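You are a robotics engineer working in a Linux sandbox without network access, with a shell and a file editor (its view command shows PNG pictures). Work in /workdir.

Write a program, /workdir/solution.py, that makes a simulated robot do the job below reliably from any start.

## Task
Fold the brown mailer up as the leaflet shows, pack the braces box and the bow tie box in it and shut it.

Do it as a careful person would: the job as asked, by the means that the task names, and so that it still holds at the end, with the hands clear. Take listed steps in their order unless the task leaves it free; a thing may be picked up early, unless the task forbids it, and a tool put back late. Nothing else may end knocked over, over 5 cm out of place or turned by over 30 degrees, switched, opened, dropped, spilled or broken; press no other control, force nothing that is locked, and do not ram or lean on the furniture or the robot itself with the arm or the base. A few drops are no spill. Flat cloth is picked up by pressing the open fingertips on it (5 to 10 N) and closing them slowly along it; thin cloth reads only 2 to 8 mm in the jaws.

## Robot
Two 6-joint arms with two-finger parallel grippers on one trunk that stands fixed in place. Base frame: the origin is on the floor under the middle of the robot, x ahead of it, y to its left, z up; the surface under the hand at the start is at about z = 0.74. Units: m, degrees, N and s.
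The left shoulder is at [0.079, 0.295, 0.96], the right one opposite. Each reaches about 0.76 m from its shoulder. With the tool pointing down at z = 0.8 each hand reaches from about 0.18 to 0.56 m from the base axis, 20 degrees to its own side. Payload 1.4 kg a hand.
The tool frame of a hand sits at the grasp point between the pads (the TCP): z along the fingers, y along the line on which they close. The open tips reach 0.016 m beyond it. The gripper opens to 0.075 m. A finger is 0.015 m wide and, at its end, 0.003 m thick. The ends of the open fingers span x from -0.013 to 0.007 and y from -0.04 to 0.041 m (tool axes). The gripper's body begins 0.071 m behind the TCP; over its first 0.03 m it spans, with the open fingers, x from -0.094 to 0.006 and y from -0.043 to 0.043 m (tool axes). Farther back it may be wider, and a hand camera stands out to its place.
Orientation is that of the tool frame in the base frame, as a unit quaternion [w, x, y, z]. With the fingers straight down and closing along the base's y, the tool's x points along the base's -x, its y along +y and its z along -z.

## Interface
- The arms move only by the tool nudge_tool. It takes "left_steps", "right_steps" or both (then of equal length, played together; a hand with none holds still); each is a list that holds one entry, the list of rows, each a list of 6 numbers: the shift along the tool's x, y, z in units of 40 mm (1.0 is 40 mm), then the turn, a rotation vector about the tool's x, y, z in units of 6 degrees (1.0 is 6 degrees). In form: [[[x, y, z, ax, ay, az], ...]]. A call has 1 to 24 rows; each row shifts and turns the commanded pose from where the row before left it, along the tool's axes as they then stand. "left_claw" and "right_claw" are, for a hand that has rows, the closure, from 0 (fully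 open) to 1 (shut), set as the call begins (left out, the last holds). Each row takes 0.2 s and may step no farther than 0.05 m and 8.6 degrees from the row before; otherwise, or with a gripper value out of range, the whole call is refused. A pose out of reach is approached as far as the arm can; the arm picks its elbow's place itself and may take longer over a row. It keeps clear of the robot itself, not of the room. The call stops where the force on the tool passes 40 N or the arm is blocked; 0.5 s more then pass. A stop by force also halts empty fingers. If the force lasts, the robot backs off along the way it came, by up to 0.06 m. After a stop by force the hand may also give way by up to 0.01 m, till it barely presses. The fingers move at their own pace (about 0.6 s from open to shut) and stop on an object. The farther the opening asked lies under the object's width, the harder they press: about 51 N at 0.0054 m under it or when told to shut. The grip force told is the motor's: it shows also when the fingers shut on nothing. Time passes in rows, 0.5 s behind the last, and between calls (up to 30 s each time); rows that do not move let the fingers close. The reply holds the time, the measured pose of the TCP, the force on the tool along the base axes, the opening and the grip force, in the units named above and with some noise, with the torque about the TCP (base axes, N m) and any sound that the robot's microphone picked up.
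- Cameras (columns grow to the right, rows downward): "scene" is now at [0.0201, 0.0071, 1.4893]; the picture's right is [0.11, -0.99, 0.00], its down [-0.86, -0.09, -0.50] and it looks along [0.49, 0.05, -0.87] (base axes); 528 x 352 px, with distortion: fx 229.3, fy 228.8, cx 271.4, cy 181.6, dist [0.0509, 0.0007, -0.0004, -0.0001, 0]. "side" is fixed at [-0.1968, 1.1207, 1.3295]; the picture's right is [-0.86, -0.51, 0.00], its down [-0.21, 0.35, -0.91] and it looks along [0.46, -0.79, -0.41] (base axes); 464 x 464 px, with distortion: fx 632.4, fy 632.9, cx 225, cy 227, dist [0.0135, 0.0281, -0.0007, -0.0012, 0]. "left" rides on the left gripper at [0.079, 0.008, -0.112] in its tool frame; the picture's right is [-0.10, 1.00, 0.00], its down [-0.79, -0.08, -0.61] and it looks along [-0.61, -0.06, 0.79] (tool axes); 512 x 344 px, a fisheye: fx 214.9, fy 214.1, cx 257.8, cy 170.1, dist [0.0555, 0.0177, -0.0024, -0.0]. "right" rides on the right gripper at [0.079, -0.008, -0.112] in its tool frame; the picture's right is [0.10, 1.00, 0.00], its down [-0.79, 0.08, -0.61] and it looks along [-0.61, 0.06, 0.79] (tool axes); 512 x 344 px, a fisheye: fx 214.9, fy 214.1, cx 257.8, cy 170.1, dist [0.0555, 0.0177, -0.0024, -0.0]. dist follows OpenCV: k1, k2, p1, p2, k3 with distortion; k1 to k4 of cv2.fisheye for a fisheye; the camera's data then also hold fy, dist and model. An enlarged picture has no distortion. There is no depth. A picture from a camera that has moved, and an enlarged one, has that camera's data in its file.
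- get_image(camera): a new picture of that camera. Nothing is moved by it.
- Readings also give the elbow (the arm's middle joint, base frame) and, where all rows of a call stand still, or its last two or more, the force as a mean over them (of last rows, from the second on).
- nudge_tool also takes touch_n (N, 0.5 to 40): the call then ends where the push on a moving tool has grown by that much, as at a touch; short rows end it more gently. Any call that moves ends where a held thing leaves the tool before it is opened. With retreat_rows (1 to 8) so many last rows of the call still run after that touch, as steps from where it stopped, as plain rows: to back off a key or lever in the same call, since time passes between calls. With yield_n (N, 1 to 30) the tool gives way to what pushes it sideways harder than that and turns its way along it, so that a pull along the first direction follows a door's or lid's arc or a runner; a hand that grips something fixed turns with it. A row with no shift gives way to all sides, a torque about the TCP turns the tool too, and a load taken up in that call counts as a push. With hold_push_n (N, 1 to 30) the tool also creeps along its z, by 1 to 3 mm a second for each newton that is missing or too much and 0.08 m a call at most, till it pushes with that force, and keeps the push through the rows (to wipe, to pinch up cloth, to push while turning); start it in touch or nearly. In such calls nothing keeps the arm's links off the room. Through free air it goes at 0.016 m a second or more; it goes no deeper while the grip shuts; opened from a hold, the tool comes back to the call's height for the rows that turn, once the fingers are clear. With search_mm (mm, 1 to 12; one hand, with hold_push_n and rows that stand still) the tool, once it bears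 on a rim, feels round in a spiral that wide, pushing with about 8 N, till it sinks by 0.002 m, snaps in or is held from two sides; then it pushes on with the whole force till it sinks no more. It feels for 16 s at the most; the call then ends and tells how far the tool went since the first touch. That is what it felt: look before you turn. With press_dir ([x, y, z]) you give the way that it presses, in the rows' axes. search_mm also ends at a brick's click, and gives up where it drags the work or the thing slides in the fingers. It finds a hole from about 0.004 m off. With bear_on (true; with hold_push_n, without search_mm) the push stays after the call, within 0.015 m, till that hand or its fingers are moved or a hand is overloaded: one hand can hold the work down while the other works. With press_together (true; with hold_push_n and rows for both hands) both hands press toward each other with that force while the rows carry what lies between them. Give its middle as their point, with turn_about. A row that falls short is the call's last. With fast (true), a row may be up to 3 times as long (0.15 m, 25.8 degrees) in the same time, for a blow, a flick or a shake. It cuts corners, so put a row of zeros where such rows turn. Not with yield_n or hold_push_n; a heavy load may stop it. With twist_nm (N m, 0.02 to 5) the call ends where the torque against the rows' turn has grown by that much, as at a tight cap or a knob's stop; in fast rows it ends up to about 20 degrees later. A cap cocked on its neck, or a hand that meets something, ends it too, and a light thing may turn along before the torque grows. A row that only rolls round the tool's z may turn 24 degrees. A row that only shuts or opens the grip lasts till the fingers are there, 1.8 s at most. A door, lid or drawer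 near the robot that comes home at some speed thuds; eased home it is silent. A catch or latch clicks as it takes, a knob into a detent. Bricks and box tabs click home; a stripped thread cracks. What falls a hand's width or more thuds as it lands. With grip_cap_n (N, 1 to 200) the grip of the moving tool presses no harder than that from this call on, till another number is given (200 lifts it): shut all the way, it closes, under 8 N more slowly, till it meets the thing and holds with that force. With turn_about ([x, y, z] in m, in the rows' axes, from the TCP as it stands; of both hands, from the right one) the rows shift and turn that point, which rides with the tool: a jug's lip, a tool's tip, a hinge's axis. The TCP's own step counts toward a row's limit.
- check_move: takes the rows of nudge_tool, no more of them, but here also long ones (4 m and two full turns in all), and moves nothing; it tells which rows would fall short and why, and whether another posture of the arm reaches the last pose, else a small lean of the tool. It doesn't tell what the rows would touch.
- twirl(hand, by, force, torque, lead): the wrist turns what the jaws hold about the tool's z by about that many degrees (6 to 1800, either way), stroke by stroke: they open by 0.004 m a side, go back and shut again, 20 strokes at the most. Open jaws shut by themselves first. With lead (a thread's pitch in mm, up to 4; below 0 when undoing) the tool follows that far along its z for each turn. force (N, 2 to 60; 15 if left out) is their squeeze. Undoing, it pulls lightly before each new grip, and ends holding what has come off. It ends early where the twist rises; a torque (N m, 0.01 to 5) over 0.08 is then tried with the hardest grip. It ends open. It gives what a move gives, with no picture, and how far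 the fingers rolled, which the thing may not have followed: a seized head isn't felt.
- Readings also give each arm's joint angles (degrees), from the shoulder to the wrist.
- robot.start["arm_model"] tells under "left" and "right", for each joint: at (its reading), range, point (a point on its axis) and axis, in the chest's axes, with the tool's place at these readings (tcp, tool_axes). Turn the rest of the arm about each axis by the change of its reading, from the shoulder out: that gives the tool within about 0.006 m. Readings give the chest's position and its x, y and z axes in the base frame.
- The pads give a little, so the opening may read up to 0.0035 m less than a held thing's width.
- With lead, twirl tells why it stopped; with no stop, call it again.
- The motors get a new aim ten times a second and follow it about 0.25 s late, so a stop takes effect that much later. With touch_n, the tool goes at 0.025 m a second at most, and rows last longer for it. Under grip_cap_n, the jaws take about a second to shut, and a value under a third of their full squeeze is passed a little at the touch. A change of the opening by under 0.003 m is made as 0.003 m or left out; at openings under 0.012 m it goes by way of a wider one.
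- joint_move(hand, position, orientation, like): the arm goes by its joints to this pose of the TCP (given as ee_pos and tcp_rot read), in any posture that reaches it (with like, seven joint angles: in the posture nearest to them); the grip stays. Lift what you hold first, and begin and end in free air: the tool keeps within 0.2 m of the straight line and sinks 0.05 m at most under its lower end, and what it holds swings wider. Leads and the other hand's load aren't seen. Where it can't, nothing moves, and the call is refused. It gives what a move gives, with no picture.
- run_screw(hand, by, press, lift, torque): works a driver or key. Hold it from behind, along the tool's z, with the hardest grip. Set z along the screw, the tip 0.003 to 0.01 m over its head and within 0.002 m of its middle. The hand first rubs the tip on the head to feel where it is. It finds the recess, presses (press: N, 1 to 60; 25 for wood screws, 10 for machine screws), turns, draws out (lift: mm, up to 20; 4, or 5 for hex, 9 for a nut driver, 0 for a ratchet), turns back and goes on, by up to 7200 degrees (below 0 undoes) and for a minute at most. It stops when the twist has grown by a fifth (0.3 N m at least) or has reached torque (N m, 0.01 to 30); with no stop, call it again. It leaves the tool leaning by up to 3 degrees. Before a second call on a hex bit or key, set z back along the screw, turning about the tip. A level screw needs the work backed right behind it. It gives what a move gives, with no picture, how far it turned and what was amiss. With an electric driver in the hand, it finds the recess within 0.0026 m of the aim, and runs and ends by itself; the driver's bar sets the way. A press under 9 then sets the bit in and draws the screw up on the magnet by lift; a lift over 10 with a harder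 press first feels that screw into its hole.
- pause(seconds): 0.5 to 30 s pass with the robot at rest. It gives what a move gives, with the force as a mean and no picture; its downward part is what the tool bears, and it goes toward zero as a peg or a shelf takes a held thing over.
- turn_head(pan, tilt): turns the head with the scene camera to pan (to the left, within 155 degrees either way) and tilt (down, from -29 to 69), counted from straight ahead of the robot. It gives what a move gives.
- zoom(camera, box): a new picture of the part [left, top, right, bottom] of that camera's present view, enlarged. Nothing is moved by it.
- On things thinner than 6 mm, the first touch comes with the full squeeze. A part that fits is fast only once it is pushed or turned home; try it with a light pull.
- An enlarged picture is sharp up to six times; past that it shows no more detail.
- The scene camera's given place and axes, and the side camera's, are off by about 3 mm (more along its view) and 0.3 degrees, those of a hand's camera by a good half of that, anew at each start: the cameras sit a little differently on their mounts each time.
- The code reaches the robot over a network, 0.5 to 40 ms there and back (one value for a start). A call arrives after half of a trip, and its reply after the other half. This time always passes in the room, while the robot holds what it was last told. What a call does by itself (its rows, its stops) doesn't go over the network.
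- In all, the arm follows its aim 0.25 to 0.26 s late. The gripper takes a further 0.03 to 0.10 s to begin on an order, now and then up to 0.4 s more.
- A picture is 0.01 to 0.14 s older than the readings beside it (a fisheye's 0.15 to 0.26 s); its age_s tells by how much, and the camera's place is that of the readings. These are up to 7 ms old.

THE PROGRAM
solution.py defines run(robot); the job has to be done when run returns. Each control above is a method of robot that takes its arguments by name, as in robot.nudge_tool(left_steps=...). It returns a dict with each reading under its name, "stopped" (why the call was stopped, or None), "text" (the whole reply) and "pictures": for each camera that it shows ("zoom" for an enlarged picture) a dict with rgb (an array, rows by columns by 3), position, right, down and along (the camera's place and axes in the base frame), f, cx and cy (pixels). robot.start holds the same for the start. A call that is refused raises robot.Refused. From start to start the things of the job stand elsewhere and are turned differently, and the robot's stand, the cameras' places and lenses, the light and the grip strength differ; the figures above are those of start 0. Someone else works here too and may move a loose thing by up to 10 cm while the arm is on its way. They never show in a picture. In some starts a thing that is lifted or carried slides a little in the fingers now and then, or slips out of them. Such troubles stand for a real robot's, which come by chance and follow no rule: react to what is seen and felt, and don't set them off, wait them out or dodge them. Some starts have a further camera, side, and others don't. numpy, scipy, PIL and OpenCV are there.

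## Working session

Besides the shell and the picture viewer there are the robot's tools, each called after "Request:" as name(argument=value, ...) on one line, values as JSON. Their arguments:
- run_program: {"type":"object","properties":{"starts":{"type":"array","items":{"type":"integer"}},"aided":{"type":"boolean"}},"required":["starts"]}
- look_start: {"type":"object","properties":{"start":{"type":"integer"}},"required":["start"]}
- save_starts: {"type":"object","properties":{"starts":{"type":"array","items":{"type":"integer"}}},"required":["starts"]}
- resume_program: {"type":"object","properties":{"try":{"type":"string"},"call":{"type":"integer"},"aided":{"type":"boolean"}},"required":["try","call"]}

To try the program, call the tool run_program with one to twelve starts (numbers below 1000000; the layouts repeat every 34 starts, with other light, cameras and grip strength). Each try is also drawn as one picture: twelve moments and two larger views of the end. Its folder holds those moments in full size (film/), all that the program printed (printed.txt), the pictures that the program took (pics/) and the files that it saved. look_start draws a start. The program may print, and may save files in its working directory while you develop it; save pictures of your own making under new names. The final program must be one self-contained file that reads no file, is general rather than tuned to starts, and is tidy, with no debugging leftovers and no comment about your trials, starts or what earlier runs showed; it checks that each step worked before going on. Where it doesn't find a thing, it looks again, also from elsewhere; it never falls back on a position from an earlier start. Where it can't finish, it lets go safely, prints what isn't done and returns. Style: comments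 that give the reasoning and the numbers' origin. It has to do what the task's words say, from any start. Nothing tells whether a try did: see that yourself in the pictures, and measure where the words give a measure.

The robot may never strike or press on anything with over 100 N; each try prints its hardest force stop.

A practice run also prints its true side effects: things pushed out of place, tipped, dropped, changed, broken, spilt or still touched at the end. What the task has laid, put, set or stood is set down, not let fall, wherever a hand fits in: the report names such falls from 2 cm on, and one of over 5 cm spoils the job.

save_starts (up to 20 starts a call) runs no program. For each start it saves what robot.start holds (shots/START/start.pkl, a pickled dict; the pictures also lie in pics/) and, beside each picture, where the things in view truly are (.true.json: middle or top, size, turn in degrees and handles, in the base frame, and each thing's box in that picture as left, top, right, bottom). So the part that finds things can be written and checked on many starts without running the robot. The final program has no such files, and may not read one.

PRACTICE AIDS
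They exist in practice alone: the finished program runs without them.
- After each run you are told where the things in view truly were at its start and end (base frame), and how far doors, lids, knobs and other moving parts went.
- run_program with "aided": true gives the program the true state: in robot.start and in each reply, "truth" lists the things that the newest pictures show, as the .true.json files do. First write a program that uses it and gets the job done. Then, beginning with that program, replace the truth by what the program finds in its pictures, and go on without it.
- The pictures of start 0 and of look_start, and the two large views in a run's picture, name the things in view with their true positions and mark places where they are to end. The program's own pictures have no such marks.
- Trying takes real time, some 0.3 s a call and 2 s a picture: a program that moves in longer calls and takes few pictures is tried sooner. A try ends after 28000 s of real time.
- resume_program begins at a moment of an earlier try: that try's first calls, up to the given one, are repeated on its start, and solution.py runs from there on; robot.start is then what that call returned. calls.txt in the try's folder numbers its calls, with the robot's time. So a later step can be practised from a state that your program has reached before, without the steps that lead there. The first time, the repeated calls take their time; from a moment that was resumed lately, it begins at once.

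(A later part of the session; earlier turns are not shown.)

```bash
cd /workdir && cat solution.py && wc -l src/*.py dev/*.py && cat src/fold.py
```

```text
import sys; sys.path.insert(0,'/workdir/dev')
from harness import *
def fix(j): j.folds.update(front=80,back=79); j.track()
def carry(j): j.carry_blank(on_table(390,0,-90))
def run(robot): drive(robot,[fix,('fold_ears','front'),carry,('fold_ears','back'),('raise_side','right'),('roll_side','right')],('049_start33','fold_front'))
  172 src/arm.py
  227 src/fold.py
   84 src/geom.py
  306 src/job.py
   72 src/mailer.py
  210 src/see.py
   22 dev/a.py
  159 dev/base.py
   45 dev/body.py
   27 dev/c1.py
   36 dev/c2.py
   12 dev/c3.py
   35 dev/c4.py
   22 dev/c5.py
   76 dev/dbg.py
   41 dev/dry.py
    8 dev/drypatch.py
   39 dev/ev.py
   30 dev/harness.py
   18 dev/k1.py
   14 dev/mont.py
   28 dev/t1.py
   10 dev/t2.py
    9 dev/t3.py
   13 dev/top.py
   66 dev/vis.py
 1781 total
from job import *
# ---
def on_panel(panel, point, folds):
    """Where a point of the flat blank's right half lies at these crease angles."""
    return panel_poses(folds)[panel] * point


class Folder(Job):
    def hold(self, hand, point=(25, 5), force=22, tilt=20, yaw=10, gap=0):
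        """Presses the card on the table with the finger ends."""
        def way(z, force=0):
            return self.way(hand, (*point, z), tilt, yaw=yaw, roll=90 + yaw, push=-force * UP)

        self.approach(hand, way(15), gap, back=70, up=40)
        self.go(hand, way(CARD), way(CARD - 2, force), step=5)

    def wait(self, seconds):
        self.hands.call("pause", seconds=seconds)

    def finger_place(self, hand, finger=0):
        """Where the finger ends are in the mailer's frame, mirrored for the left hand; finger as in way."""
        s = SIDE[hand]
        return self.box.inv() * (self.arms[hand].pose * (TIP - (0, s * finger, 0))) * (s, 1, 1)

    def on_flap(self, hand, outer, bend, depth=28, lean=15, y=0):
        """The waypoint with a side flap's inner wall between the jaws, its outer wall raised and its top bent so far."""
        folds = {"right outer wall": outer, "right wall top": bend / 3, "right inner wall": bend * 2 / 3}
        return self.way(hand, on_panel("right inner wall", (217 - depth, y, CARD / 2), folds), 90 - outer - bend, lean)

    def scoop_side(self, hand):
        """Gets the edge of a side flap that lies flat between the jaws."""
        def edge(out, z, tilt=8, push=0, down=0):
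            return self.way(hand, origin + (out, 0, z), tilt, 15 * ramp(tilt, 10, 55), push=(-push, 0, -down), finger=30)

        origin = vec(217, 0, 0)
        self.approach(hand, edge(12, 15), gap=60)
        self.go(hand, edge(12, -6), step=4)
        origin[2] = self.finger_place(hand, 30)[2]
        for lift in range(2):
            self.go(hand, edge(8, 0, down=1.5), edge(-3, 0, push=4, down=1.5), step=2)
            origin[0] = self.finger_place(hand, 30)[0]
            self.go(hand, edge(0, 0, push=4.5), edge(-2, 26, 3, 4), step=3)
            log('  lifted', origin, T('ro', 'rt', 'ri', 'lo', 'lt', 'li'))  # DEV
            if not lift:
                self.go(hand, edge(0, 3, push=3), edge(8, 0), step=3)
        self.go(hand, edge(-4, 26, 30, 4), edge(-11, 26, 45, 2), edge(-28, 22, 55), step=4, turn=4)

    def pinch_side(self, hand):
        name = hand + " inner wall"
        if self.folds.get(name, 0) < 5:
            self.scoop_side(hand)
        else:
            self.approach(hand, self.way(hand, (232, 0, 4), 55, 15, finger=30), gap=60)
            self.go(hand, self.way(hand, (189, 0, 4), 55, 15, finger=30), step=8)
        self.go(hand, self.on_flap(hand, 8, 27), gap=14, step=8)
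        self.go(hand, self.on_flap(hand, 8, 27), gap=0, grip_cap_n=200)
        log('  pinched', self.arms[hand].gap, T('ro', 'rt', 'ri', 'lo', 'lt', 'li'))  # DEV

    def cock_side(self, hand):
        self.go(hand, *[self.on_flap(hand, 0, b) for b in (40, 55, 70)], step=8)
        self.wait(1.5)
        log('  cocked', T('ro', 'rt', 'ri', 'lo', 'lt', 'li'))  # DEV
        self.go(hand, *[self.on_flap(hand, 0, b) for b in (55, 35)], step=8)
        self.folds[hand + " inner wall"] = 27

    def let_go_side(self, hand):
        self.go(hand, self.arms[hand].aim, gap=10)
        self.go(hand, self.on_flap(hand, 0, 30))
        self.go(hand, self.on_flap(hand, 0, 30), gap=24)
        self.withdraw(hand)

    def start_wall(self, wall):
        """The left hand keeps the wall on the table while the right tips the floor up by its side flap."""
        s = 1 if wall == "back" else -1
        grip = self.on_flap("right", 0, 38, lean=8 + 22 * s, y=10)[0]

        def tipped(*angles):
            return [turn_about(self.box * (0, s * 56.5, CARD / 2), self.box.R @ (-s * a, 0, 0)) * grip for a in angles]

        self.go("right", grip, gap=14)
        if wall == "front":
            self.withdraw("left")
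        self.hold("left", (-10, s * 76))
        self.go("right", grip, gap=0)
        self.go("right", *tipped(*range(8, 65, 8)), step=10)
        self.wait(4)
        snap('s_tip_' + wall)  # DEV
        log('  tipped', T('F', 'B', 'lid', 'ro', 'rt', 'ri'))  # DEV
        self.go("right", *tipped(50, 38, 26), step=15)
        self.withdraw("left")
        self.go("right", *tipped(12, 0), step=10)
        self.folds[wall] = 26
        log('  set', T('F', 'B', 'lid', 'ro', 'rt', 'ri'))  # DEV

    def start_walls(self):
        self.hold("left")
        self.pinch_side("right")
        self.cock_side("right")
        self.start_wall("front")
        self.start_wall("back")
        self.let_go_side("right")
        log('  free', T('F', 'B'))  # DEV

    def carry_blank(self, goal):
        self.pinch_side("right")
        grip = self.on_flap("right", 0, 35)[0]
        end = goal * self.box.inv() * grip
        self.go("right", grip.shifted(4 * UP), end.shifted(4 * UP), end, step=10, turn=2)
        self.box = goal
        self.let_go_side("right")
        self.track()

    def fold_back(self):
        def behind(angle, force=0, out=0):
            t, folds = ramp(angle, 32, 136), {"back": angle, "lid": 12 * ramp(angle, 30, 55) * (force > 0)}
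            push = rot((angle + 20, 0, 0)) @ (force * UP)
            return self.way("left", on_panel("lid", (62 + out, 232 - 62 * t, -4), folds), 62 - 14 * t - out / 8, yaw=14 - 39 * t + out / 5, roll=20 * t - 20, push=push)

        start = self.folds["back"] - 8
        self.hold("right", (148, -5), 24, 42, 0, 70)
        self.approach("left", behind(start, out=45))
        self.go("left", behind(start), *[behind(a, 2 + 2 * ramp(a, 100, 137)) for a in np.linspace(start + 8, 137, 12)], step=12)
        self.wait(8)
        snap('s_back2')  # DEV
        log('  bent', T('B', 'lid', 'lw', 'rw', 'rbe', 'ro'))  # DEV
        self.go("left", *[behind(a) for a in (120, 100, 80, 65)], behind(65, out=85), step=20)
        self.withdraw("left")
        self.withdraw("right")
        self.folds["back"] = 80
        self.track("back")
        log('  set', T('F', 'B', 'lid', 'lw', 'rw', 'rbe'))  # DEV

    def fold_front(self):
        def behind(angle, force=0, radius=46):
            t = ramp(angle, 30, 137)
            spot = on_panel("front", (68, -56.5 - radius, -3), {"front": angle})
            return self.way("left", spot, 40 + 18 * t, yaw=78 - 33 * t, roll=135 - 107 * t, push=rot((-angle - 15, 0, 0)) @ (force * UP))

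        self.hold("right")
        self.approach("left", behind(8, radius=62), back=20, up=80)
        self.go("left", behind(8, radius=50), *[behind(a, 5 * ramp(a, 10, 40) + 2 * ramp(a, 100, 137)) for a in np.linspace(15, 137, 12)], step=6)
        self.wait(8)
        snap('s_front')  # DEV
        log('  bent', T('F', 'lfe', 'rfe'))  # DEV
        self.go("left", *[behind(a) for a in (120, 100, 80, 70)], step=15)
        self.withdraw("left", back=10, up=80)
        self.withdraw("right")
        self.folds["front"] = 80
        self.track("front", "back")
        snap('s_front2')  # DEV
        log('  set', T('F', 'B', 'lid', 'lfe', 'rfe'))  # DEV

    def fold_ear(self, hand, wall):
        ear, s = f"right {wall} ear", 1 if wall == "back" else -1
        first, last = {"front": ((44, 53, 0), (58, 5, 5)), "back": ((44, -17, -15), (56, 28, -10))}[wall]

        def behind(angle, force=0):
            frame = panel_poses({wall: self.folds[wall] + 2 * force, ear: angle})[ear]
            tilt, yaw, roll = first + (vec(*last) - first) * ramp(angle, 0, 135)
            return self.way(hand, frame * (89.8 + 33, s * (56.5 + 32), -3), tilt, 0, yaw, roll, frame.R @ (force * UP))

        self.approach(hand, behind(-20), back=40, up=50)
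        self.go(hand, *[behind(a, 3.5 * ramp(a, 0, 25)) for a in np.linspace(0, 140, 10)], step=8)
        self.wait(7)
        log('  bent', T(hand[0] + wall[0] + 'e', 'F', 'B'))  # DEV
        self.go(hand, *[behind(a) for a in (115, 90, 65)], step=12)
        self.withdraw(hand, back=40, up=50)
        self.folds[f"{hand} {wall} ear"], self.folds[wall] = 78, 70

    def straighten(self, hand, wall):
        """Pushing an ear past square has leant its wall outward, where the crease's friction keeps it."""
        s, stance = {"front": (-1, (44, 0, 55, 0)), "back": (1, (72, 0, 8, 0))}[wall]

        def behind(angle, out=0, force=0):
            frame = panel_poses({wall: angle})[wall]
            return self.way(hand, frame * (72 + out, s * (56.5 + 39), -5), *stance, frame.R @ (force * UP))

        self.approach(hand, behind(50, 25), back=25, up=40)
        self.go(hand, behind(50), behind(70, 0, 1), behind(90, 0, 3), step=6)
        log('  pushed', T('F', 'B'))  # DEV
        self.go(hand, behind(60), behind(60, 25), step=12)
        self.withdraw(hand, back=25, up=40)
        self.folds[wall] = 80

    def fold_ears(self, wall):
        for hand in HANDS:
            self.hold(OTHER[hand])
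            self.fold_ear(hand, wall)
            if hand == "right":
                self.straighten(hand, wall)
            self.withdraw(OTHER[hand])
        self.track()
        snap('s_ears' + wall)  # DEV
        log('  set', T('F', 'B', 'lfe', 'rfe', 'lbe', 'rbe', 'lw', 'rw'))  # DEV

    def raise_side(self, hand):
        self.hold(OTHER[hand], (40, 5))
        self.pinch_side(hand)
        self.go(hand, *[self.on_flap(hand, a, 27 - a / 5) for a in range(20, 93, 12)], step=10)
        self.wait(4)
        log('  raised', T(*[hand[0] + k for k in ('o', 't', 'i', 'fe', 'be')], 'F', 'B'))  # DEV
        self.go(hand, *[self.on_flap(hand, a, 15) for a in (75, 62, 50)], step=12)
        self.go(hand, self.on_flap(hand, 50, 15), gap=30)
        self.go(hand, self.on_flap(hand, 50, 15, depth=-25), step=15)

    def roll_side(self, hand):
        def over(outer, bend, radius, tilt, gap, off=0, force=0):
            frame = panel_poses({"right outer wall": outer, "right wall top": bend / 2, "right inner wall": bend / 2})["right inner wall"]
            return self.way(hand, frame * (161.1 + radius, -12, -off), tilt, 25, push=frame.R @ (force * UP), finger=-gap / 2)

        self.go(hand, over(50, 15, 82, 30, 62, 25), over(50, 15, 30, 35, 62, 16), gap=62)
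        self.go(hand, *[over(o, b, 32, 35 - b / 7, 62, 3, 3) for o, b in ((55, 25), (72, 32), (90, 40), (90, 55), (90, 72))],
                over(90, 90, 38, 20, 62, 0, 4), step=8)
        for bend in range(100, 181, 10):
            log('  roll', bend - 10, self.arms[hand].gap, T(*[hand[0] + k for k in ('o', 't', 'i', 'fe', 'be')], 'F', 'B'))  # DEV
            if bend in (100, 140, 180): snap('s_roll%s%d' % (hand, bend), P=(SIDE[hand] * 70, 0, 40), rad=90)  # DEV
            tilt = 20 * ramp(bend, 160, 90)
            gap = (96 - self.box.inv().__mul__(over(90, bend, 42, 0, 0)[0] * TIP)[0] * SIDE[hand]) / cos(tilt)
            self.go(hand, over(90, bend, 42, tilt, gap, 0, 3 * ramp(bend, 170, 100)), gap=gap, step=5)
        self.go(hand, self.arms[hand].aim, gap=0)
        log('  squeezed', self.arms[hand].gap, T(*[hand[0] + k for k in ('o', 't', 'i', 'fe', 'be')], 'F', 'B'))  # DEV
        self.wait(2)
        self.go(hand, self.arms[hand].aim, gap=30)
        self.withdraw(hand)
        self.withdraw(OTHER[hand])
        snap('s_side' + hand, P=(SIDE[hand] * 70, 0, 40), rad=90)  # DEV
        log('  set', T(*[hand[0] + k for k in ('o', 't', 'i', 'fe', 'be')], 'F', 'B'))  # DEV
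```

```bash
cd /workdir && cat src/geom.py src/mailer.py src/arm.py
```

```text
import numpy as np
import cv2
from scipy.ndimage import map_coordinates
from scipy.optimize import least_squares, minimize
from scipy.spatial.transform import Rotation

# Lengths are in mm and angles in degrees, except in the robot's own calls.
TABLE = 740.0
HANDS = ("left", "right")
UP = np.array([0.0, 0.0, 1.0])


def vec(*v):
    return np.array(v, float)


def unit(v):
    v = np.asarray(v, float)
    return v / np.linalg.norm(v)


def cos(a):
    return np.cos(np.radians(a))


def sin(a):
    return np.sin(np.radians(a))


def rot(v):
    """Rotation matrix of a rotation vector in degrees."""
    return cv2.Rodrigues(np.radians(np.asarray(v, float)))[0]


def rotvec(R):
    return np.degrees(cv2.Rodrigues(np.ascontiguousarray(R))[0].ravel())


def square_up(M):
    U, _, V = np.linalg.svd(M)
    return U @ V


def axes(z, x):
    """The frame with this z whose x is nearest to the x given."""
    z = unit(z)
    x = unit(np.asarray(x, float) - z * np.dot(x, z))
    return np.c_[x, np.cross(z, x), z]


def wrap(a):
    return (a + 180) % 360 - 180


class Pose:
    def __init__(self, p=(0, 0, 0), R=np.eye(3)):
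        self.p, self.R = np.array(p, float), np.array(R, float)

    def __mul__(self, other):
        if isinstance(other, Pose):
            return Pose(self.p + self.R @ other.p, self.R @ other.R)
        return self.p + np.asarray(other, float) @ self.R.T

    def inv(self):
        return Pose(-self.R.T @ self.p, self.R.T)

    def shifted(self, d):
        return Pose(self.p + d, self.R)

    def towards(self, other, t):
        return Pose(self.p + t * (other.p - self.p), self.R @ rot(t * rotvec(self.R.T @ other.R)))

    @property
    def yaw(self):
        return np.degrees(np.arctan2(self.R[1, 0], self.R[0, 0]))


def on_table(x, y, yaw):
    return Pose((x, y, TABLE), rot((0, 0, yaw)))


def turn_about(point, v):
    R = rot(v)
    return Pose(point - R @ np.asarray(point, float), R)
from geom import *
# ---
# The mailer as measured in pictures of the flat blank. Its frame: the origin lies under the middle of
# the floor, y runs toward the lid, x to the right. For each panel: the panel it hangs on, the way it
# runs from its crease, the crease's distance from the origin, and the outline. Only the right half is
# listed: a panel that spans the middle gives half its outline, the others have a mirrored twin.
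CARD = 3.0
LAYOUT = {
    "floor": (None, None, 0, [(93.3, -56.5), (93.3, 56.5)]),
    "front": ("floor", (0, -1), 56.5, [(89.8, -116.8), (89.8, -56.5)]),
    "back": ("floor", (0, 1), 56.5, [(89.8, 56.5), (89.8, 117.5)]),
    "lid": ("back", (0, 1), 117.5, [(82, 117.5), (82, 227.2)]),
    "tuck": ("lid", (0, 1), 227.2, [(77, 227.2), (77, 258), (74, 269), (66, 277), (55, 280)]),
    "front ear": ("front", (1, 0), 89.8, [(89.8, -114.8), (116, -113), (141, -98.5), (141, -62.5), (137.5, -58.8), (89.8, -58.8)]),
    "back ear": ("back", (1, 0), 89.8, [(89.8, 58.8), (137.5, 58.8), (141, 62.5), (141, 98.5), (116, 113), (89.8, 114.8)]),
    "wing": ("lid", (1, 0), 82, [(82, 119.5), (95, 122), (110, 132), (122, 146), (133, 165), (133, 201), (82, 219)]),
    "outer wall": ("floor", (1, 0), 93.3, [(93.3, -57.7), (154.3, -57.7), (154.3, 57.7), (93.3, 57.7)]),
    "wall top": ("outer wall", (1, 0), 154.3, [(154.3, -54), (161.1, -54), (161.1, 54), (154.3, 54)]),
    "inner wall": ("wall top", (1, 0), 161.1, [(161.1, -54), (218, -50.5), (218, 50.5), (161.1, 54)]),
}


def build_panels():
    """name -> (parent, a point on the crease, the crease's axis, the outline anticlockwise)."""
    panels = {}
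    for name, (parent, way, distance, outline) in LAYOUT.items():
        way, right = vec(*way or (0, 1), 0), np.array(outline, float)
        left = right[::-1] * (-1, 1)
        if way[0] == 0:
            halves = [(name, parent, way, np.vstack([right, left]))]
        else:
            halves = [(f"{hand} {name}", parent if parent in panels else f"{hand} {parent}", w, o)
                      for hand, w, o in (("right", way, right), ("left", -way, left))]
        for key, above, w, o in halves:
            panels[key] = (above, w * distance + UP * CARD / 2, np.cross(w, UP), o)
    return panels


PANELS = build_panels()


def panel_poses(folds):
    """Each panel's displacement from its flat place, for these crease angles (0 where left out)."""
    poses = {None: Pose()}
    for name, (parent, point, axis, _) in PANELS.items():
        poses[name] = poses[parent] * turn_about(point, axis * folds[name]) if folds.get(name) else poses[parent]
    return poses


def slab(outline, thickness):
    """Points round the lower and upper rim of a convex plate, close enough to follow a fisheye's bending."""
    outline = np.asarray(outline, float)
    rim = np.vstack([np.linspace(a, b, int(np.linalg.norm(b - a) / 40) + 1, endpoint=False)
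                     for a, b in zip(outline, np.roll(outline, -1, 0))])
    return np.vstack([np.c_[rim, np.full(len(rim), z)] for z in (0, thickness)])


PLATES = {name: slab(panel[3], CARD) for name, panel in PANELS.items()}


def mailer_shape(folds):
    poses = panel_poses(folds)
    return [poses[name] * plate for name, plate in PLATES.items()]


# The two things to pack: length, width and height.
GOODS = {"braces box": (120, 52, 18), "bow tie box": (110, 55, 18)}


def goods_shape(name):
    length, width, height = GOODS[name]
    return [slab(np.array([(1, 1), (-1, 1), (-1, -1), (1, -1)]) * (length / 2, width / 2), height)]
from geom import *
# ---
TIP = vec(1.5, 0, 16)  # the middle of the finger ends, in the tool's frame
JOINTS = [0, 1, 3, 4, 5, 6]  # the third of the seven entries is a dummy
STIFFNESS = vec(300, 350, 300, 14, 14, 9)  # N m per rad, from force readings against lag
# Error model of an arm, as (mean, spread): joint zeros, camera mount (shift, turn),
# shoulder mount (shift, turn) and the give of four joints per N m of their own weight.
ERROR_MEAN = np.r_[np.zeros(6), 0, 0, 1, 0, -0.1, 0, 0, 0, -2.5, 0, -1.05, 0, 0.03, 0.12, 0.53, 0.85]
ERROR_SPREAD = np.r_[1, 1, 1, 2.5, 2.5, 2.5, 2, 2, 2, .15, .15, .15, 6, 4, 2, .2, .3, .2, .03, .06, .12, .2]


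class Arm:
    def __init__(self, name, start):
        model, chest = start["arm_model"][name], 1000 * vec(*start["chest position"])
        self.name, self.side = name, 1 if name == "left" else -1
        self.zero = np.array(model["at"])[JOINTS]
        self.low, self.high = np.array(model["range"])[JOINTS].T
        self.points = 1000 * np.array(model["point"])[JOINTS] + chest
        self.axes = np.array([unit(model["axis"][j]) for j in JOINTS])
        self.tool = Pose(1000 * np.array(model["tcp"]) + chest, square_up(np.array(model["tool_axes"]).T))
        self.error = ERROR_MEAN.copy()

    def chain(self, q):
        R, t, A, P = np.eye(3), np.zeros(3), np.zeros((6, 3)), np.zeros((6, 3))
        for j, turn in enumerate(self.axes * (q - self.zero)[:, None]):
            A[j], P[j] = R @ self.axes[j], R @ self.points[j] + t
            R = R @ rot(turn)
            t = P[j] - R @ self.points[j]
        return Pose(t, R) * self.tool, A, P

    def solve(self, pose, q, rounds=40):
        """Joint angles for a pose, and by how much it is missed (mm; 1 degree counts as 2.6)."""
        for _ in range(rounds):
            now, A, P = self.chain(q)
            e = np.r_[pose.p - now.p, 150 * np.radians(rotvec(pose.R @ now.R.T))]
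            if e @ e < 1e-3:
                break
            J = np.vstack([np.cross(A, now.p - P).T, 150 * A.T])
            dq = np.degrees(np.linalg.solve(J.T @ J + 10 * np.eye(6), J.T @ e))
            q = np.clip(q + dq * min(1, 25 / np.abs(dq).max()), self.low - 10, self.high + 10)
        return q, np.linalg.norm(e)

    def weight_torque(self, q):
        tool, A, P = self.chain(q)
        centres = np.vstack([(P[1:5] + P[2:6]) / 2, tool * (-35, 0, -100)])
        masses = vec(1.4, 1.0, 0.45, 0.4, 0.75)
        return vec(*[A[j] @ np.cross(masses[j - 1:] @ (centres[j - 1:] - P[j]), -9.81e-3 * UP) for j in range(1, 5)])

    def bend(self, torque, error):
        return error[:6] + np.r_[0, error[18:] * torque, 0]

    def mount(self, error):
        return turn_about(self.points[0], error[15:18]).shifted(error[12:15])

    def true_pose(self, q, error=None, torque=None):
        error = self.error if error is None else error
        torque = self.weight_torque(q) if torque is None else torque
        return self.mount(error) * self.chain(q + self.bend(torque, error))[0]

    def joints_for(self, pose, q):
        """The readings at which the tool truly is at this pose, and the miss."""
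        q, miss = self.solve(self.mount(self.error).inv() * pose, q)
        return q - self.bend(self.weight_torque(q), self.error), miss

    def margin(self, q):
        return min((q - self.low).min(), (self.high - q).min())

    def first_guess(self, pose):
        d = pose.p - self.points[0]
        return vec(np.degrees(np.arctan2(d[1], d[0])) * self.axes[0, 2], 35, 85, 60, 90, 0)

    def ease(self, pose):
        """How far, in degrees or mm, the arm stays from its limits and from the robot's shoulder plate."""
        q, miss = self.joints_for(pose, self.first_guess(pose))
        # The camera and the wrist, with their radii; the plate ends at x = 160 and lies between z = 834 and 900.
        x, _, z = (pose * [(84, 0, -118), (-44, 0, -165), (-44, 0, -240)]).T
        plate = np.hypot(np.maximum(x - 160, 0), np.maximum(abs(z - 867) - 33, 0)) - (25, 50, 50)
        # Below 32 degrees of bend the elbow is too near straight to follow a path.
        return min(self.margin(q), q[2] - 32, plate.min()) - 100 * (miss > 1)

    def give(self, q, force):
        """Joint lead with which the finger ends push with this force."""
        tool, A, P = self.chain(q)
        return np.degrees(np.cross(A, tool * TIP - P) @ force / 1000 / STIFFNESS)

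    def read(self, reply):
        w, x, y, z = reply[self.name + "_tcp_rot"]
        reading = Pose(1000 * vec(*reply[self.name + "_ee_pos"]), Rotation.from_quat([x, y, z, w]).as_matrix())
        self.reading = reading
        self.q = self.solve(reading, np.array(reply[self.name + "_joint angles"])[JOINTS])[0]
        self.force = vec(*reply[self.name + "_ft_force"])
        self.gap = 1000 * reply[self.name + "_finger_gap"]

    @property
    def pose(self):
        return self.true_pose(self.q)


class Stopped(Exception):
    pass


class Hands:
    """Moves the arms along paths given in true poses."""

    def __init__(self, robot):
        self.robot = robot
        self.arms = {h: Arm(h, robot.start) for h in HANDS}
        for arm in self.arms.values():
            arm.read(robot.start)
            self.forget_aim(arm)

    def forget_aim(self, arm):
        arm.command, arm.aim, arm.aim_q, arm.push = arm.reading, arm.pose, arm.q, np.zeros(3)

    def call(self, name, **arguments):
        reply = getattr(self.robot, name)(**arguments)
        if "left_ee_pos" in reply:
            for arm in self.arms.values():
                arm.read(reply)
        return reply

    def jump(self, hand, pose):
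        arm = self.arms[hand]
        q, _ = arm.joints_for(pose, arm.first_guess(pose))
        command = arm.chain(q)[0]
        x, y, z, w = Rotation.from_matrix(command.R).as_quat()
        reply = self.call("joint_move", hand=hand, position=(command.p / 1000).tolist(), orientation=[w, x, y, z],
                          like=np.insert(q, 2, 0).tolist())
        arm.command, arm.aim, arm.aim_q, arm.push = command, pose, q, np.zeros(3)
        return reply

    def move(self, paths, step=25, turn=7, gaps={}, **options):
        """paths: for each hand a list of poses or of (pose, force); the hands pass their n-th entries together."""
        paths = {h: [w if isinstance(w, tuple) else (w, np.zeros(3)) for w in (p if isinstance(p, list) else [p])]
                 for h, p in paths.items()}
        rows = {h: [] for h in paths}
        last = {h: (self.arms[h].aim, self.arms[h].push) for h in paths}
        q = {h: self.arms[h].aim_q for h in paths}
        for i in range(max(map(len, paths.values()))):
            goal = {h: p[min(i, len(p) - 1)] for h, p in paths.items()}
            n = max(max(np.linalg.norm(goal[h][0].p - last[h][0].p) / step,
                        np.linalg.norm(rotvec(last[h][0].R.T @ goal[h][0].R)) / turn,
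                        np.linalg.norm(goal[h][1] - last[h][1]) / 3, 1) for h in paths)
            n = int(np.ceil(n - 1e-6))
            for h in paths:
                arm, shift = self.arms[h], Pose(TIP)
                for t in np.arange(1, n + 1) / n:
                    pose = (last[h][0] * shift).towards(goal[h][0] * shift, t) * shift.inv()
                    push = (1 - t) * last[h][1] + t * np.asarray(goal[h][1], float)
                    q[h], miss = arm.joints_for(pose, q[h])
                    if miss > 1 or arm.margin(q[h]) < -1:
                        raise Stopped(f"the {h} hand cannot reach there {q[h].round()} {miss:.1f}")
                    rows[h].append((arm.chain(q[h] + arm.give(q[h], push))[0], pose, q[h], push))
            last = goal
        for first in range(0, len(rows[h]), 24):
            arguments = dict(options)
            for h in paths:
                arm, steps = self.arms[h], []
                for command, arm.aim, arm.aim_q, arm.push in rows[h][first:first + 24]:
                    d = arm.command.inv() * command
                    steps.append(np.r_[d.p / 40, rotvec(d.R) / 6].tolist())
                    arm.command = command
                arguments[h + "_steps"] = [steps]
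                if h in gaps:
                    arguments[h + "_claw"] = float(np.clip(1 - gaps[h] / 75, 0, 1))
            reply = self.call("nudge_tool", **arguments)
            if reply["stopped"]:
                for h in paths:
                    self.forget_aim(self.arms[h])
                break
        return reply
```

```bash
cd /workdir && cat src/job.py dev/harness.py dev/L
```

```text
from see import *
# ---
SIDE = {"left": -1, "right": 1}  # the sign of each hand's side in the mailer's frame
OTHER = {"left": "right", "right": "left"}
DOWN = np.diag([-1.0, 1.0, -1.0])
BALANCE = Pose((0, 45, 0))  # the point of the flat blank about which it needs least room to turn
# Where a finger may press on the blank's right half, at least 25 mm inside its outline.
FINGER_SPOTS = [(0, -80), (60, -85), (110, -80), (50, 0), (100, 0), (140, 0), (185, 0), (50, 85), (110, 80), (0, 150),
                (50, 150), (100, 175), (40, 200), (40, 245)]


def plan_cells(points):
    return np.round((points[:, :2] - PLAN[0, 0]) / GRID).astype(np.int32)[:, ::-1].copy()


class Job:
    def __init__(self, robot):
        self.hands, self.folds, self.scene_error, self.goods = Hands(robot), {}, Pose(), {}
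        self.arms = self.hands.arms

    def rest(self, *hands):
        for hand in hands or HANDS:
            self.hands.jump(hand, self.leaning(hand, vec(300, -440 * SIDE[hand], 1000), 20))

    def leaning(self, hand, tip, lean):
        """The pose with the finger ends at this place in which the tool leans toward its own shoulder."""
        away = tip - self.arms[hand].points[0]
        R = rot(np.degrees(np.arctan2(away[1], away[0])) * UP) @ rot((0, -lean, 0)) @ DOWN
        return Pose(tip - R @ TIP, R)

    def scene(self, around=None, radius=0):
        """A picture from the head, enlarged to this radius around a point if one is given."""
        if around is None:
            self.wide = cam = Camera(self.hands.call("get_image", camera="scene")["pictures"]["scene"])
        else:
            (u, v), (rows, columns) = self.wide.project(around)[0], self.wide.green.shape
            r = radius * self.wide.f[0] / np.linalg.norm(around - self.wide.pose.p)
            window = np.clip([u - 1.3 * r, v - r, u + 1.3 * r, v + r], 0, [columns, rows] * 2)
            cam = Camera(self.hands.call("zoom", camera="scene", box=window.tolist())["pictures"]["zoom"])
        cam.pose = self.scene_error * cam.pose
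        return cam

    def track(self, *creases):
        """Measures where the mailer is now, and the angles of the creases named."""
        cam = self.scene(self.box * (0, 50, 30), 250)

        def place(x):
            return mailer_shape({**self.folds, **dict(zip(creases, x[3:]))}), on_table(*x[:3])

        guess = [*self.box.p[:2], self.box.yaw] + [self.folds.get(c, 0) for c in creases]
        x = cam.fit("mailer", place, guess, [8, 8, 3] + [10] * len(creases))
        self.box = on_table(*x[:3])
        self.folds.update(zip(creases, x[3:]))
        log('  track', x, T())  # DEV

    def survey(self):
        """Finds the blank, the goods and the free part of the table."""
        self.rest()
        self.hands.call("turn_head", pan=0, tilt=60)
        self.find_blank()
        for name in GOODS:
            self.find_goods(name)
        cam = self.wide
        things = [cam.cover(mailer_shape({}), self.box)] + [cam.cover(goods_shape(n), p) for n, p in self.goods.items()]
        free = cam.plan(np.maximum(cam.table, cv2.dilate(sum(things), np.ones((7, 7)))), TABLE) > 0.5
        self.free = cv2.morphologyEx(free.astype(np.uint8), cv2.MORPH_OPEN, np.ones((5, 5)))
        x, y = PLAN.transpose(2, 0, 1)
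        self.near = np.percentile(np.where(self.free, x, 1000).min(0)[abs(y[0]) < 400], 70)
        self.far = np.percentile(np.where(self.free, x, 0).max(0)[abs(y[0]) < 260], 10)
        log('  near', self.near, 'far', self.far)  # DEV

    def find_blank(self):
        score, self.box = self.scene().search("mailer", mailer_shape({}))
        self.track()

    def find_goods(self, name, cam=None):
        cam, shape = cam or self.scene(), goods_shape(name)
        score, pose = cam.search(name, shape)
        self.goods[name] = on_table(*cam.fit(name, lambda x: (shape, on_table(*x)), [*pose.p[:2], pose.yaw], (6, 6, 4)))
        log('  goods', name, round(score, 2), self.goods[name].p, round(self.goods[name].yaw))  # DEV
        return score > 0.25

    def viewpoints(self, arm, count):
        """Poses over the blank from which the hand's camera sees it, as unlike each other as can be."""
        found = []
        for dx, dy in ((-60, 60), (40, 60), (-60, -40), (40, -40), (0, 0)):
            for yaw in range(-160, 161, 40):
                for tilt in ((0, 0, 0), (0, 35, 0), (35, 0, 0), (-35, 0, 0), (0, -25, 0)):
                    pose = Pose(self.box.p + (dx, dy * arm.side, 110), rot(yaw * UP) @ DOWN @ rot(tilt))
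                    eye, sight = pose * (79, 0, -112), pose.R @ (-0.61, 0, 0.79)
                    spot = eye + sight * (TABLE - eye[2]) / min(sight[2], -0.01)
                    if sight[2] < -0.55 and np.linalg.norm(spot - self.box * (0, 30, 0)) < 120 and (pose * (-44, 0, -190))[0] > 240:
                        q, miss = arm.joints_for(pose, arm.first_guess(pose))
                        if miss < 1 and arm.margin(q) > 8:
                            found.append((q, pose))
        spread = np.array([q for q, _ in found]) * (2, 2, 2, 1, 1, 0.5)
        chosen = [np.linalg.norm(spread - spread.mean(0), axis=1).argmin()]
        while len(chosen) < count:
            chosen.append(np.linalg.norm(spread[:, None] - spread[chosen], axis=2).min(1).argmax())
        return [found[i][1] for i in sorted(chosen, key=lambda i: found[i][0][5])]

    def calibrate(self):
        sights = []
        for hand, arm in self.arms.items():
            for pose in self.viewpoints(arm, 8):
                self.hands.jump(hand, pose)
                sight = self.hand_view(hand)
                if sight.match(self.box):
                    sights.append(sight)
            self.rest(hand)
        box, cost = calibrate(self.arms, sights, self.box)
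        log('  cal', len(sights), cost, box.p, box.yaw)  # DEV
        shift, self.box = box * self.box.inv(), box
        self.scene_error, self.goods = shift * self.scene_error, {n: shift * p for n, p in self.goods.items()}
        self.rest()

    def way(self, hand, point, tilt=0, lean=0, yaw=0, roll=0, push=(0, 0, 0), finger=0):
        """A waypoint in the mailer's frame, given for the right hand and mirrored for the left.

        The tool stands on the point with its camera toward the robot. It then rolls about itself, leans toward the
        robot, tilts toward its own side and swings round toward the robot by yaw. finger is how far outward of the
        middle of the jaws the spot lies that is put on the point.
        """
        s = SIDE[hand]
        R = self.box.R @ rot(-s * yaw * UP) @ rot((0, s * tilt, 0)) @ rot((lean, 0, 0)) @ axes(-UP, (s * sin(roll), -cos(roll), 0))
        tip = self.box * (vec(*point) * (s, 1, 1))
        return Pose(tip - R @ (TIP - (0, s * finger, 0)), R), self.box.R @ (vec(*push) * (s, 1, 1))

    def staging(self, hand, pose, back, up):
        """A pose in free air behind and above this one, moved ahead or back to where the arm is most at ease."""
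        poses = [(pose * Pose((0, 0, -back))).shifted((ahead, 0, up)) for ahead in (0, up / 2, -up / 2)]
        return max(poses, key=lambda p: min(self.arms[hand].ease(p), 20))

    def approach(self, hand, way, gap=0, back=50, up=60):
        """Brings a hand from its rest to a waypoint, from behind and above."""
        self.hands.jump(hand, self.staging(hand, way[0], back, up))
        self.go(hand, way[0] * Pose((0, 0, -10)), way, gap=gap)

    def withdraw(self, hand, back=50, up=60, **options):
        pose = self.arms[hand].aim
        self.go(hand, pose, pose * Pose((0, 0, -back)), self.staging(hand, pose, back, up), **options)
        self.rest(hand)

    def go(self, hand, *ways, gap=None, **options):
        return self.hands.move({hand: list(ways)}, gaps={} if gap is None else {hand: gap}, **options)

    def hand_view(self, hand):
        self.hands.call("pause", seconds=0.5)
        return Sight(self.arms[hand], self.hands.call("get_image", camera=hand)["pictures"][hand])

    # ---- Sliding things about

    def slide(self, strokes):
        """Presses the finger ends on the first of their points and draws them through the others.

        Card grips the fingers no better than it grips the table (both about 0.45), so it follows them only by
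        some 70 percent, and pressing harder than 7 N merely jams the leaning tool.
        """
        def way(hand, point, lift=0, push=(0, 0, 0)):
            reach = np.linalg.norm((point - self.arms[hand].points[0])[:2])
            return self.leaning(hand, point + lift * UP, np.interp(reach, (510, 620), (25, 45))), vec(*push)

        for hand, points in strokes.items():
            self.hands.jump(hand, way(hand, points[0], 110)[0])
        self.hands.move({h: way(h, p[0], 12) for h, p in strokes.items()}, gaps=dict.fromkeys(strokes, 0))
        self.hands.move({h: [way(h, p[0]), way(h, p[0], 0, -6 * UP)]
                         + [way(h, b, 0, 6 * (0.45 * unit(b - a + 1e-6) - UP)) for a, b in zip(p, p[1:])]
                         for h, p in strokes.items()}, step=10)
        self.hands.move({h: [self.arms[h].pose.shifted(z * UP) for z in (15, 110)] for h in strokes}, step=40)
        self.rest(*strokes)

    def can_slide(self, hand, points):
        """Which of these paths (paths by points by 3) a hand can follow with its tool leaning by 25 degrees."""
        away = (points - self.arms[hand].points[0])[..., :2]
        reach = np.linalg.norm(away, axis=-1)
        camera_x = points[..., 0] - 150 * away[..., 0] / reach
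        return ((reach > 240) & (reach < 535) & (camera_x > 185) & (points[..., 0] > self.near + 15)).all(-1)

    def blank_strokes(self, goal):
        """The two fingers' paths that bring the blank farthest toward the goal."""
        spots = np.array([(s * x, y, CARD) for x, y in FINGER_SPOTS for s in (1, -1)])
        here, there = self.box * BALANCE, goal * BALANCE
        best = 0, None
        for share in (1.35, 1, 0.7, 0.5, 0.35, 0.2):
            paths = np.stack([here.towards(there, t) * BALANCE.inv() * spots for t in np.linspace(0, share, 7)], 1)
            left, right = paths[self.can_slide("left", paths)], paths[self.can_slide("right", paths)]
            apart = left[:, None] - right
            span = np.linalg.norm(apart[:, :, 0], axis=-1)
            score = share * np.minimum(span, 330) * (apart[..., 1].min(-1) > 150)
            if score.size and score.max() > best[0]:
                i, j = np.unravel_index(score.argmax(), score.shape)
                best = score.max(), {"left": left[i], "right": right[j]}
        if best[1]:
            return best[1]
        paths = np.stack([here.shifted(t * (there.p - here.p)) * BALANCE.inv() * spots for t in np.linspace(0, 1, 4)], 1)
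        for hand in HANDS:
            for path in sorted(paths[self.can_slide(hand, paths)], key=lambda p: np.linalg.norm(p[0] - here.p)):
                return {hand: path}
        raise Stopped("the blank lies out of reach")

    def work_place(self):
        """Lid away from the robot, as near as the hands allow and with the tuck flap short of the leaflet."""
        return on_table(np.clip(self.far - 300, 350, 375), 0, -90)

    def place_blank(self):
        goal = self.work_place()
        for _ in range(16):
            off = goal.inv() * self.box
            if np.hypot(*off.p[:2]) < 12 and abs(off.yaw) < 4:
                return
            self.slide(self.blank_strokes(goal))
            self.find_blank()
        raise Stopped("the blank could not be slid to the working place")

    # ---- Carrying the goods

    def plan_carry(self, name, targets):
        """The easiest (hand, grasp in the box's frame, target) for the first target that has a fair one."""
        pose = self.goods[name]
        grasps = []
        for hand, arm in self.arms.items():
            for flip in (0, 180):
                for lean in (15, 0, 28, -15, 38, -28):
                    R = rot(flip * UP) @ rot((0, -lean, 0)) @ DOWN
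                    grasp = Pose(5 * UP - R @ TIP, R)
                    ease = min(arm.ease((pose * grasp).shifted(z * UP)) for z in (0, 80))
                    if ease > 3:
                        grasps.append((ease, lean, hand, grasp))
        for target, lift in targets:
            rated = [(min(ease, 15, *[self.arms[hand].ease((end * grasp).shifted(z * UP)) for z in (0, lift)])
                      - abs(lean - 15) / 20, hand, grasp, end)
                     for ease, lean, hand, grasp in grasps for end in (target, target * Pose(R=rot(180 * UP)))]
            best = max(rated, key=lambda r: r[0], default=[0])
            if best[0] > 1:
                return best[1:]

    def pick(self, name, targets):
        for _ in range(5):
            plan = self.plan_carry(name, targets)
            if not plan:
                self.draw_nearer(name)
                continue
            hand, grasp, target = plan
            before = self.goods[name]
            self.hands.jump(hand, (before * grasp).shifted(80 * UP))
            self.go(hand, self.arms[hand].aim, gap=75)
            seen = self.find_goods(name, self.hand_view(hand).cam)
            off = before.inv() * self.goods[name]
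            if abs(wrap(off.yaw)) > 90:
                off = off * Pose(R=rot(180 * UP))
            if seen and np.linalg.norm(off.p) < 15 and abs(off.yaw) < 10:
                pose = before * off * grasp
                self.go(hand, pose.shifted(25 * UP))
                self.go(hand, pose, step=6, touch_n=10)
                self.go(hand, self.arms[hand].aim, gap=0, grip_cap_n=20)
                log('  gap', self.arms[hand].gap)  # DEV
                if self.holds(hand, name):
                    return plan
                self.go(hand, self.arms[hand].aim, gap=75)
                self.go(hand, pose.shifted(80 * UP))
            self.rest(hand)
            self.find_goods(name)
        raise Stopped(f"the {name} could not be picked up")

    def draw_nearer(self, name):
        top = self.goods[name] * (0, 0, GOODS[name][2])
        hand = "left" if top[1] > 0 else "right"
        way = vec(420, -370 * SIDE[hand], top[2]) - top
        self.slide({hand: [top, top + unit(way) * min(110, np.linalg.norm(way))]})
        self.find_goods(name)

    def holds(self, hand, name):
        return abs(self.arms[hand].gap - GOODS[name][1] + 1.5) < 5

    def parking_spots(self, name):
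        """Places for a box beside the work, clear of the blank's way there and of the other box, nearest first."""
        goal = self.work_place()
        taken = (self.free == 0).astype(np.uint8)
        taken[(abs(PLAN[..., 1]) < 310) & (PLAN[..., 0] < goal.p[0] + 300)] = 1
        solids = [(self.box * BALANCE).towards(goal * BALANCE, t) * BALANCE.inv() * plate
                  for t in np.linspace(0, 1, 12) for plate in PLATES.values()]
        for solid in solids + [p * goods_shape(n)[0] for n, p in self.goods.items() if n != name]:
            cv2.fillConvexPoly(taken, cv2.convexHull(plan_cells(solid)), 1)
        room = GRID * cv2.distanceTransform(1 - taken, cv2.DIST_L2, 5)

        def clearance(pose):
            cells = plan_cells(pose * goods_shape(name)[0])
            return room[cells[:, 1].clip(0, len(room) - 1), cells[:, 0].clip(0, room.shape[1] - 1)].min()

        here = self.goods[name]
        if clearance(here) > 20:
            return []
        spots = [on_table(x, y, 0) for x in range(310, 500, 30) for y in range(-560, 561, 15)]
        spots.sort(key=lambda p: np.linalg.norm(p.p - here.p) + 20 * max(0, 35 - clearance(p)))
        return spots[:12]

    def park(self, name):
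        spots = self.parking_spots(name)
        if spots:
            hand, grasp, target = self.pick(name, [(spot, 80) for spot in spots])
            self.go(hand, self.arms[hand].aim.shifted(14 * UP), (target * grasp).shifted(14 * UP), step=20)
            self.go(hand, (target * grasp, -2 * UP), step=5)
            self.go(hand, self.arms[hand].aim, gap=75)
            self.go(hand, (target * grasp).shifted(80 * UP))
            self.rest(hand)
            self.find_goods(name)
import sys,os,pickle,re,builtins; sys.path[:0]=['/workdir/src','/workdir/dev']
import dbg
from dbg import log,Spy,start_no
from fold import *
def drive(robot,steps,resume=None):
    """steps: names of Job methods or functions of the job; resume=(try,checkpoint)"""
    r=Spy(robot); builtins.log=log; builtins.R=r
    if resume:
        n,j=pickle.load(open(f'/workdir/runs/{resume[0]}/ck_{resume[1]}.pkl','rb')); r.n=n; j.hands.robot=r
        if 'dry' in os.getcwd(): robot.load(j)
    else: j=Folder(r)
    builtins.J=j
    if 'dry' in os.getcwd():
        import drypatch; drypatch.patch(Job)
    for st in steps:
        f,a=(st[0],st[1:]) if isinstance(st,tuple) else (st,())
        name='_'.join([f if isinstance(f,str) else f.__name__,*map(str,a)]).replace(' ','')
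        try: getattr(j,f)(*a) if isinstance(f,str) else f(j,*a)
        except Stopped as e:
            import traceback; log('STOPPED',name,e,[f'{x.name}:{x.lineno}' for x in traceback.extract_tb(e.__traceback__)][1:-1]); 
            if 'dry' in os.getcwd(): print('STOPPED',name,e,[f'{x.name}:{x.lineno}' for x in traceback.extract_tb(e.__traceback__)][1:-1])
            return
        j.hands.robot=None; pickle.dump((r.n,j),open(f'ck_{name}.pkl','wb')); j.hands.robot=r
        log('==',name,'call',r.n,'t',round(r.last.get('time',0)))
def T(*ks):
    t=R.T.get('brown mailer')
    return (f"[{t['centre'][0]*1000:.0f},{t['centre'][1]*1000:.0f},{t['centre'][2]*1000-741:.0f} y{t['yaw']:.0f} t{t['tilt']}] " if t else '')+' '.join(f"{k}={R.a(k):.0f}" for k in ks if any(dbg.AB.get(n)==k for n in R.T))
def snap(name,cam='side',P=(0,0,50),rad=170):
    if 'dry' not in os.getcwd(): R.snap(cam,None if cam in HANDS else J.box*vec(*P),rad,name)
builtins.T=T; builtins.snap=snap
#!/bin/bash
cd /workdir; d=$(ls -d runs/* | sort -t/ -k2 -n | tail -1); cat $d/log.txt | cut -c1-${W:-220}; grep -A12 Traceback $d/printed.txt
```

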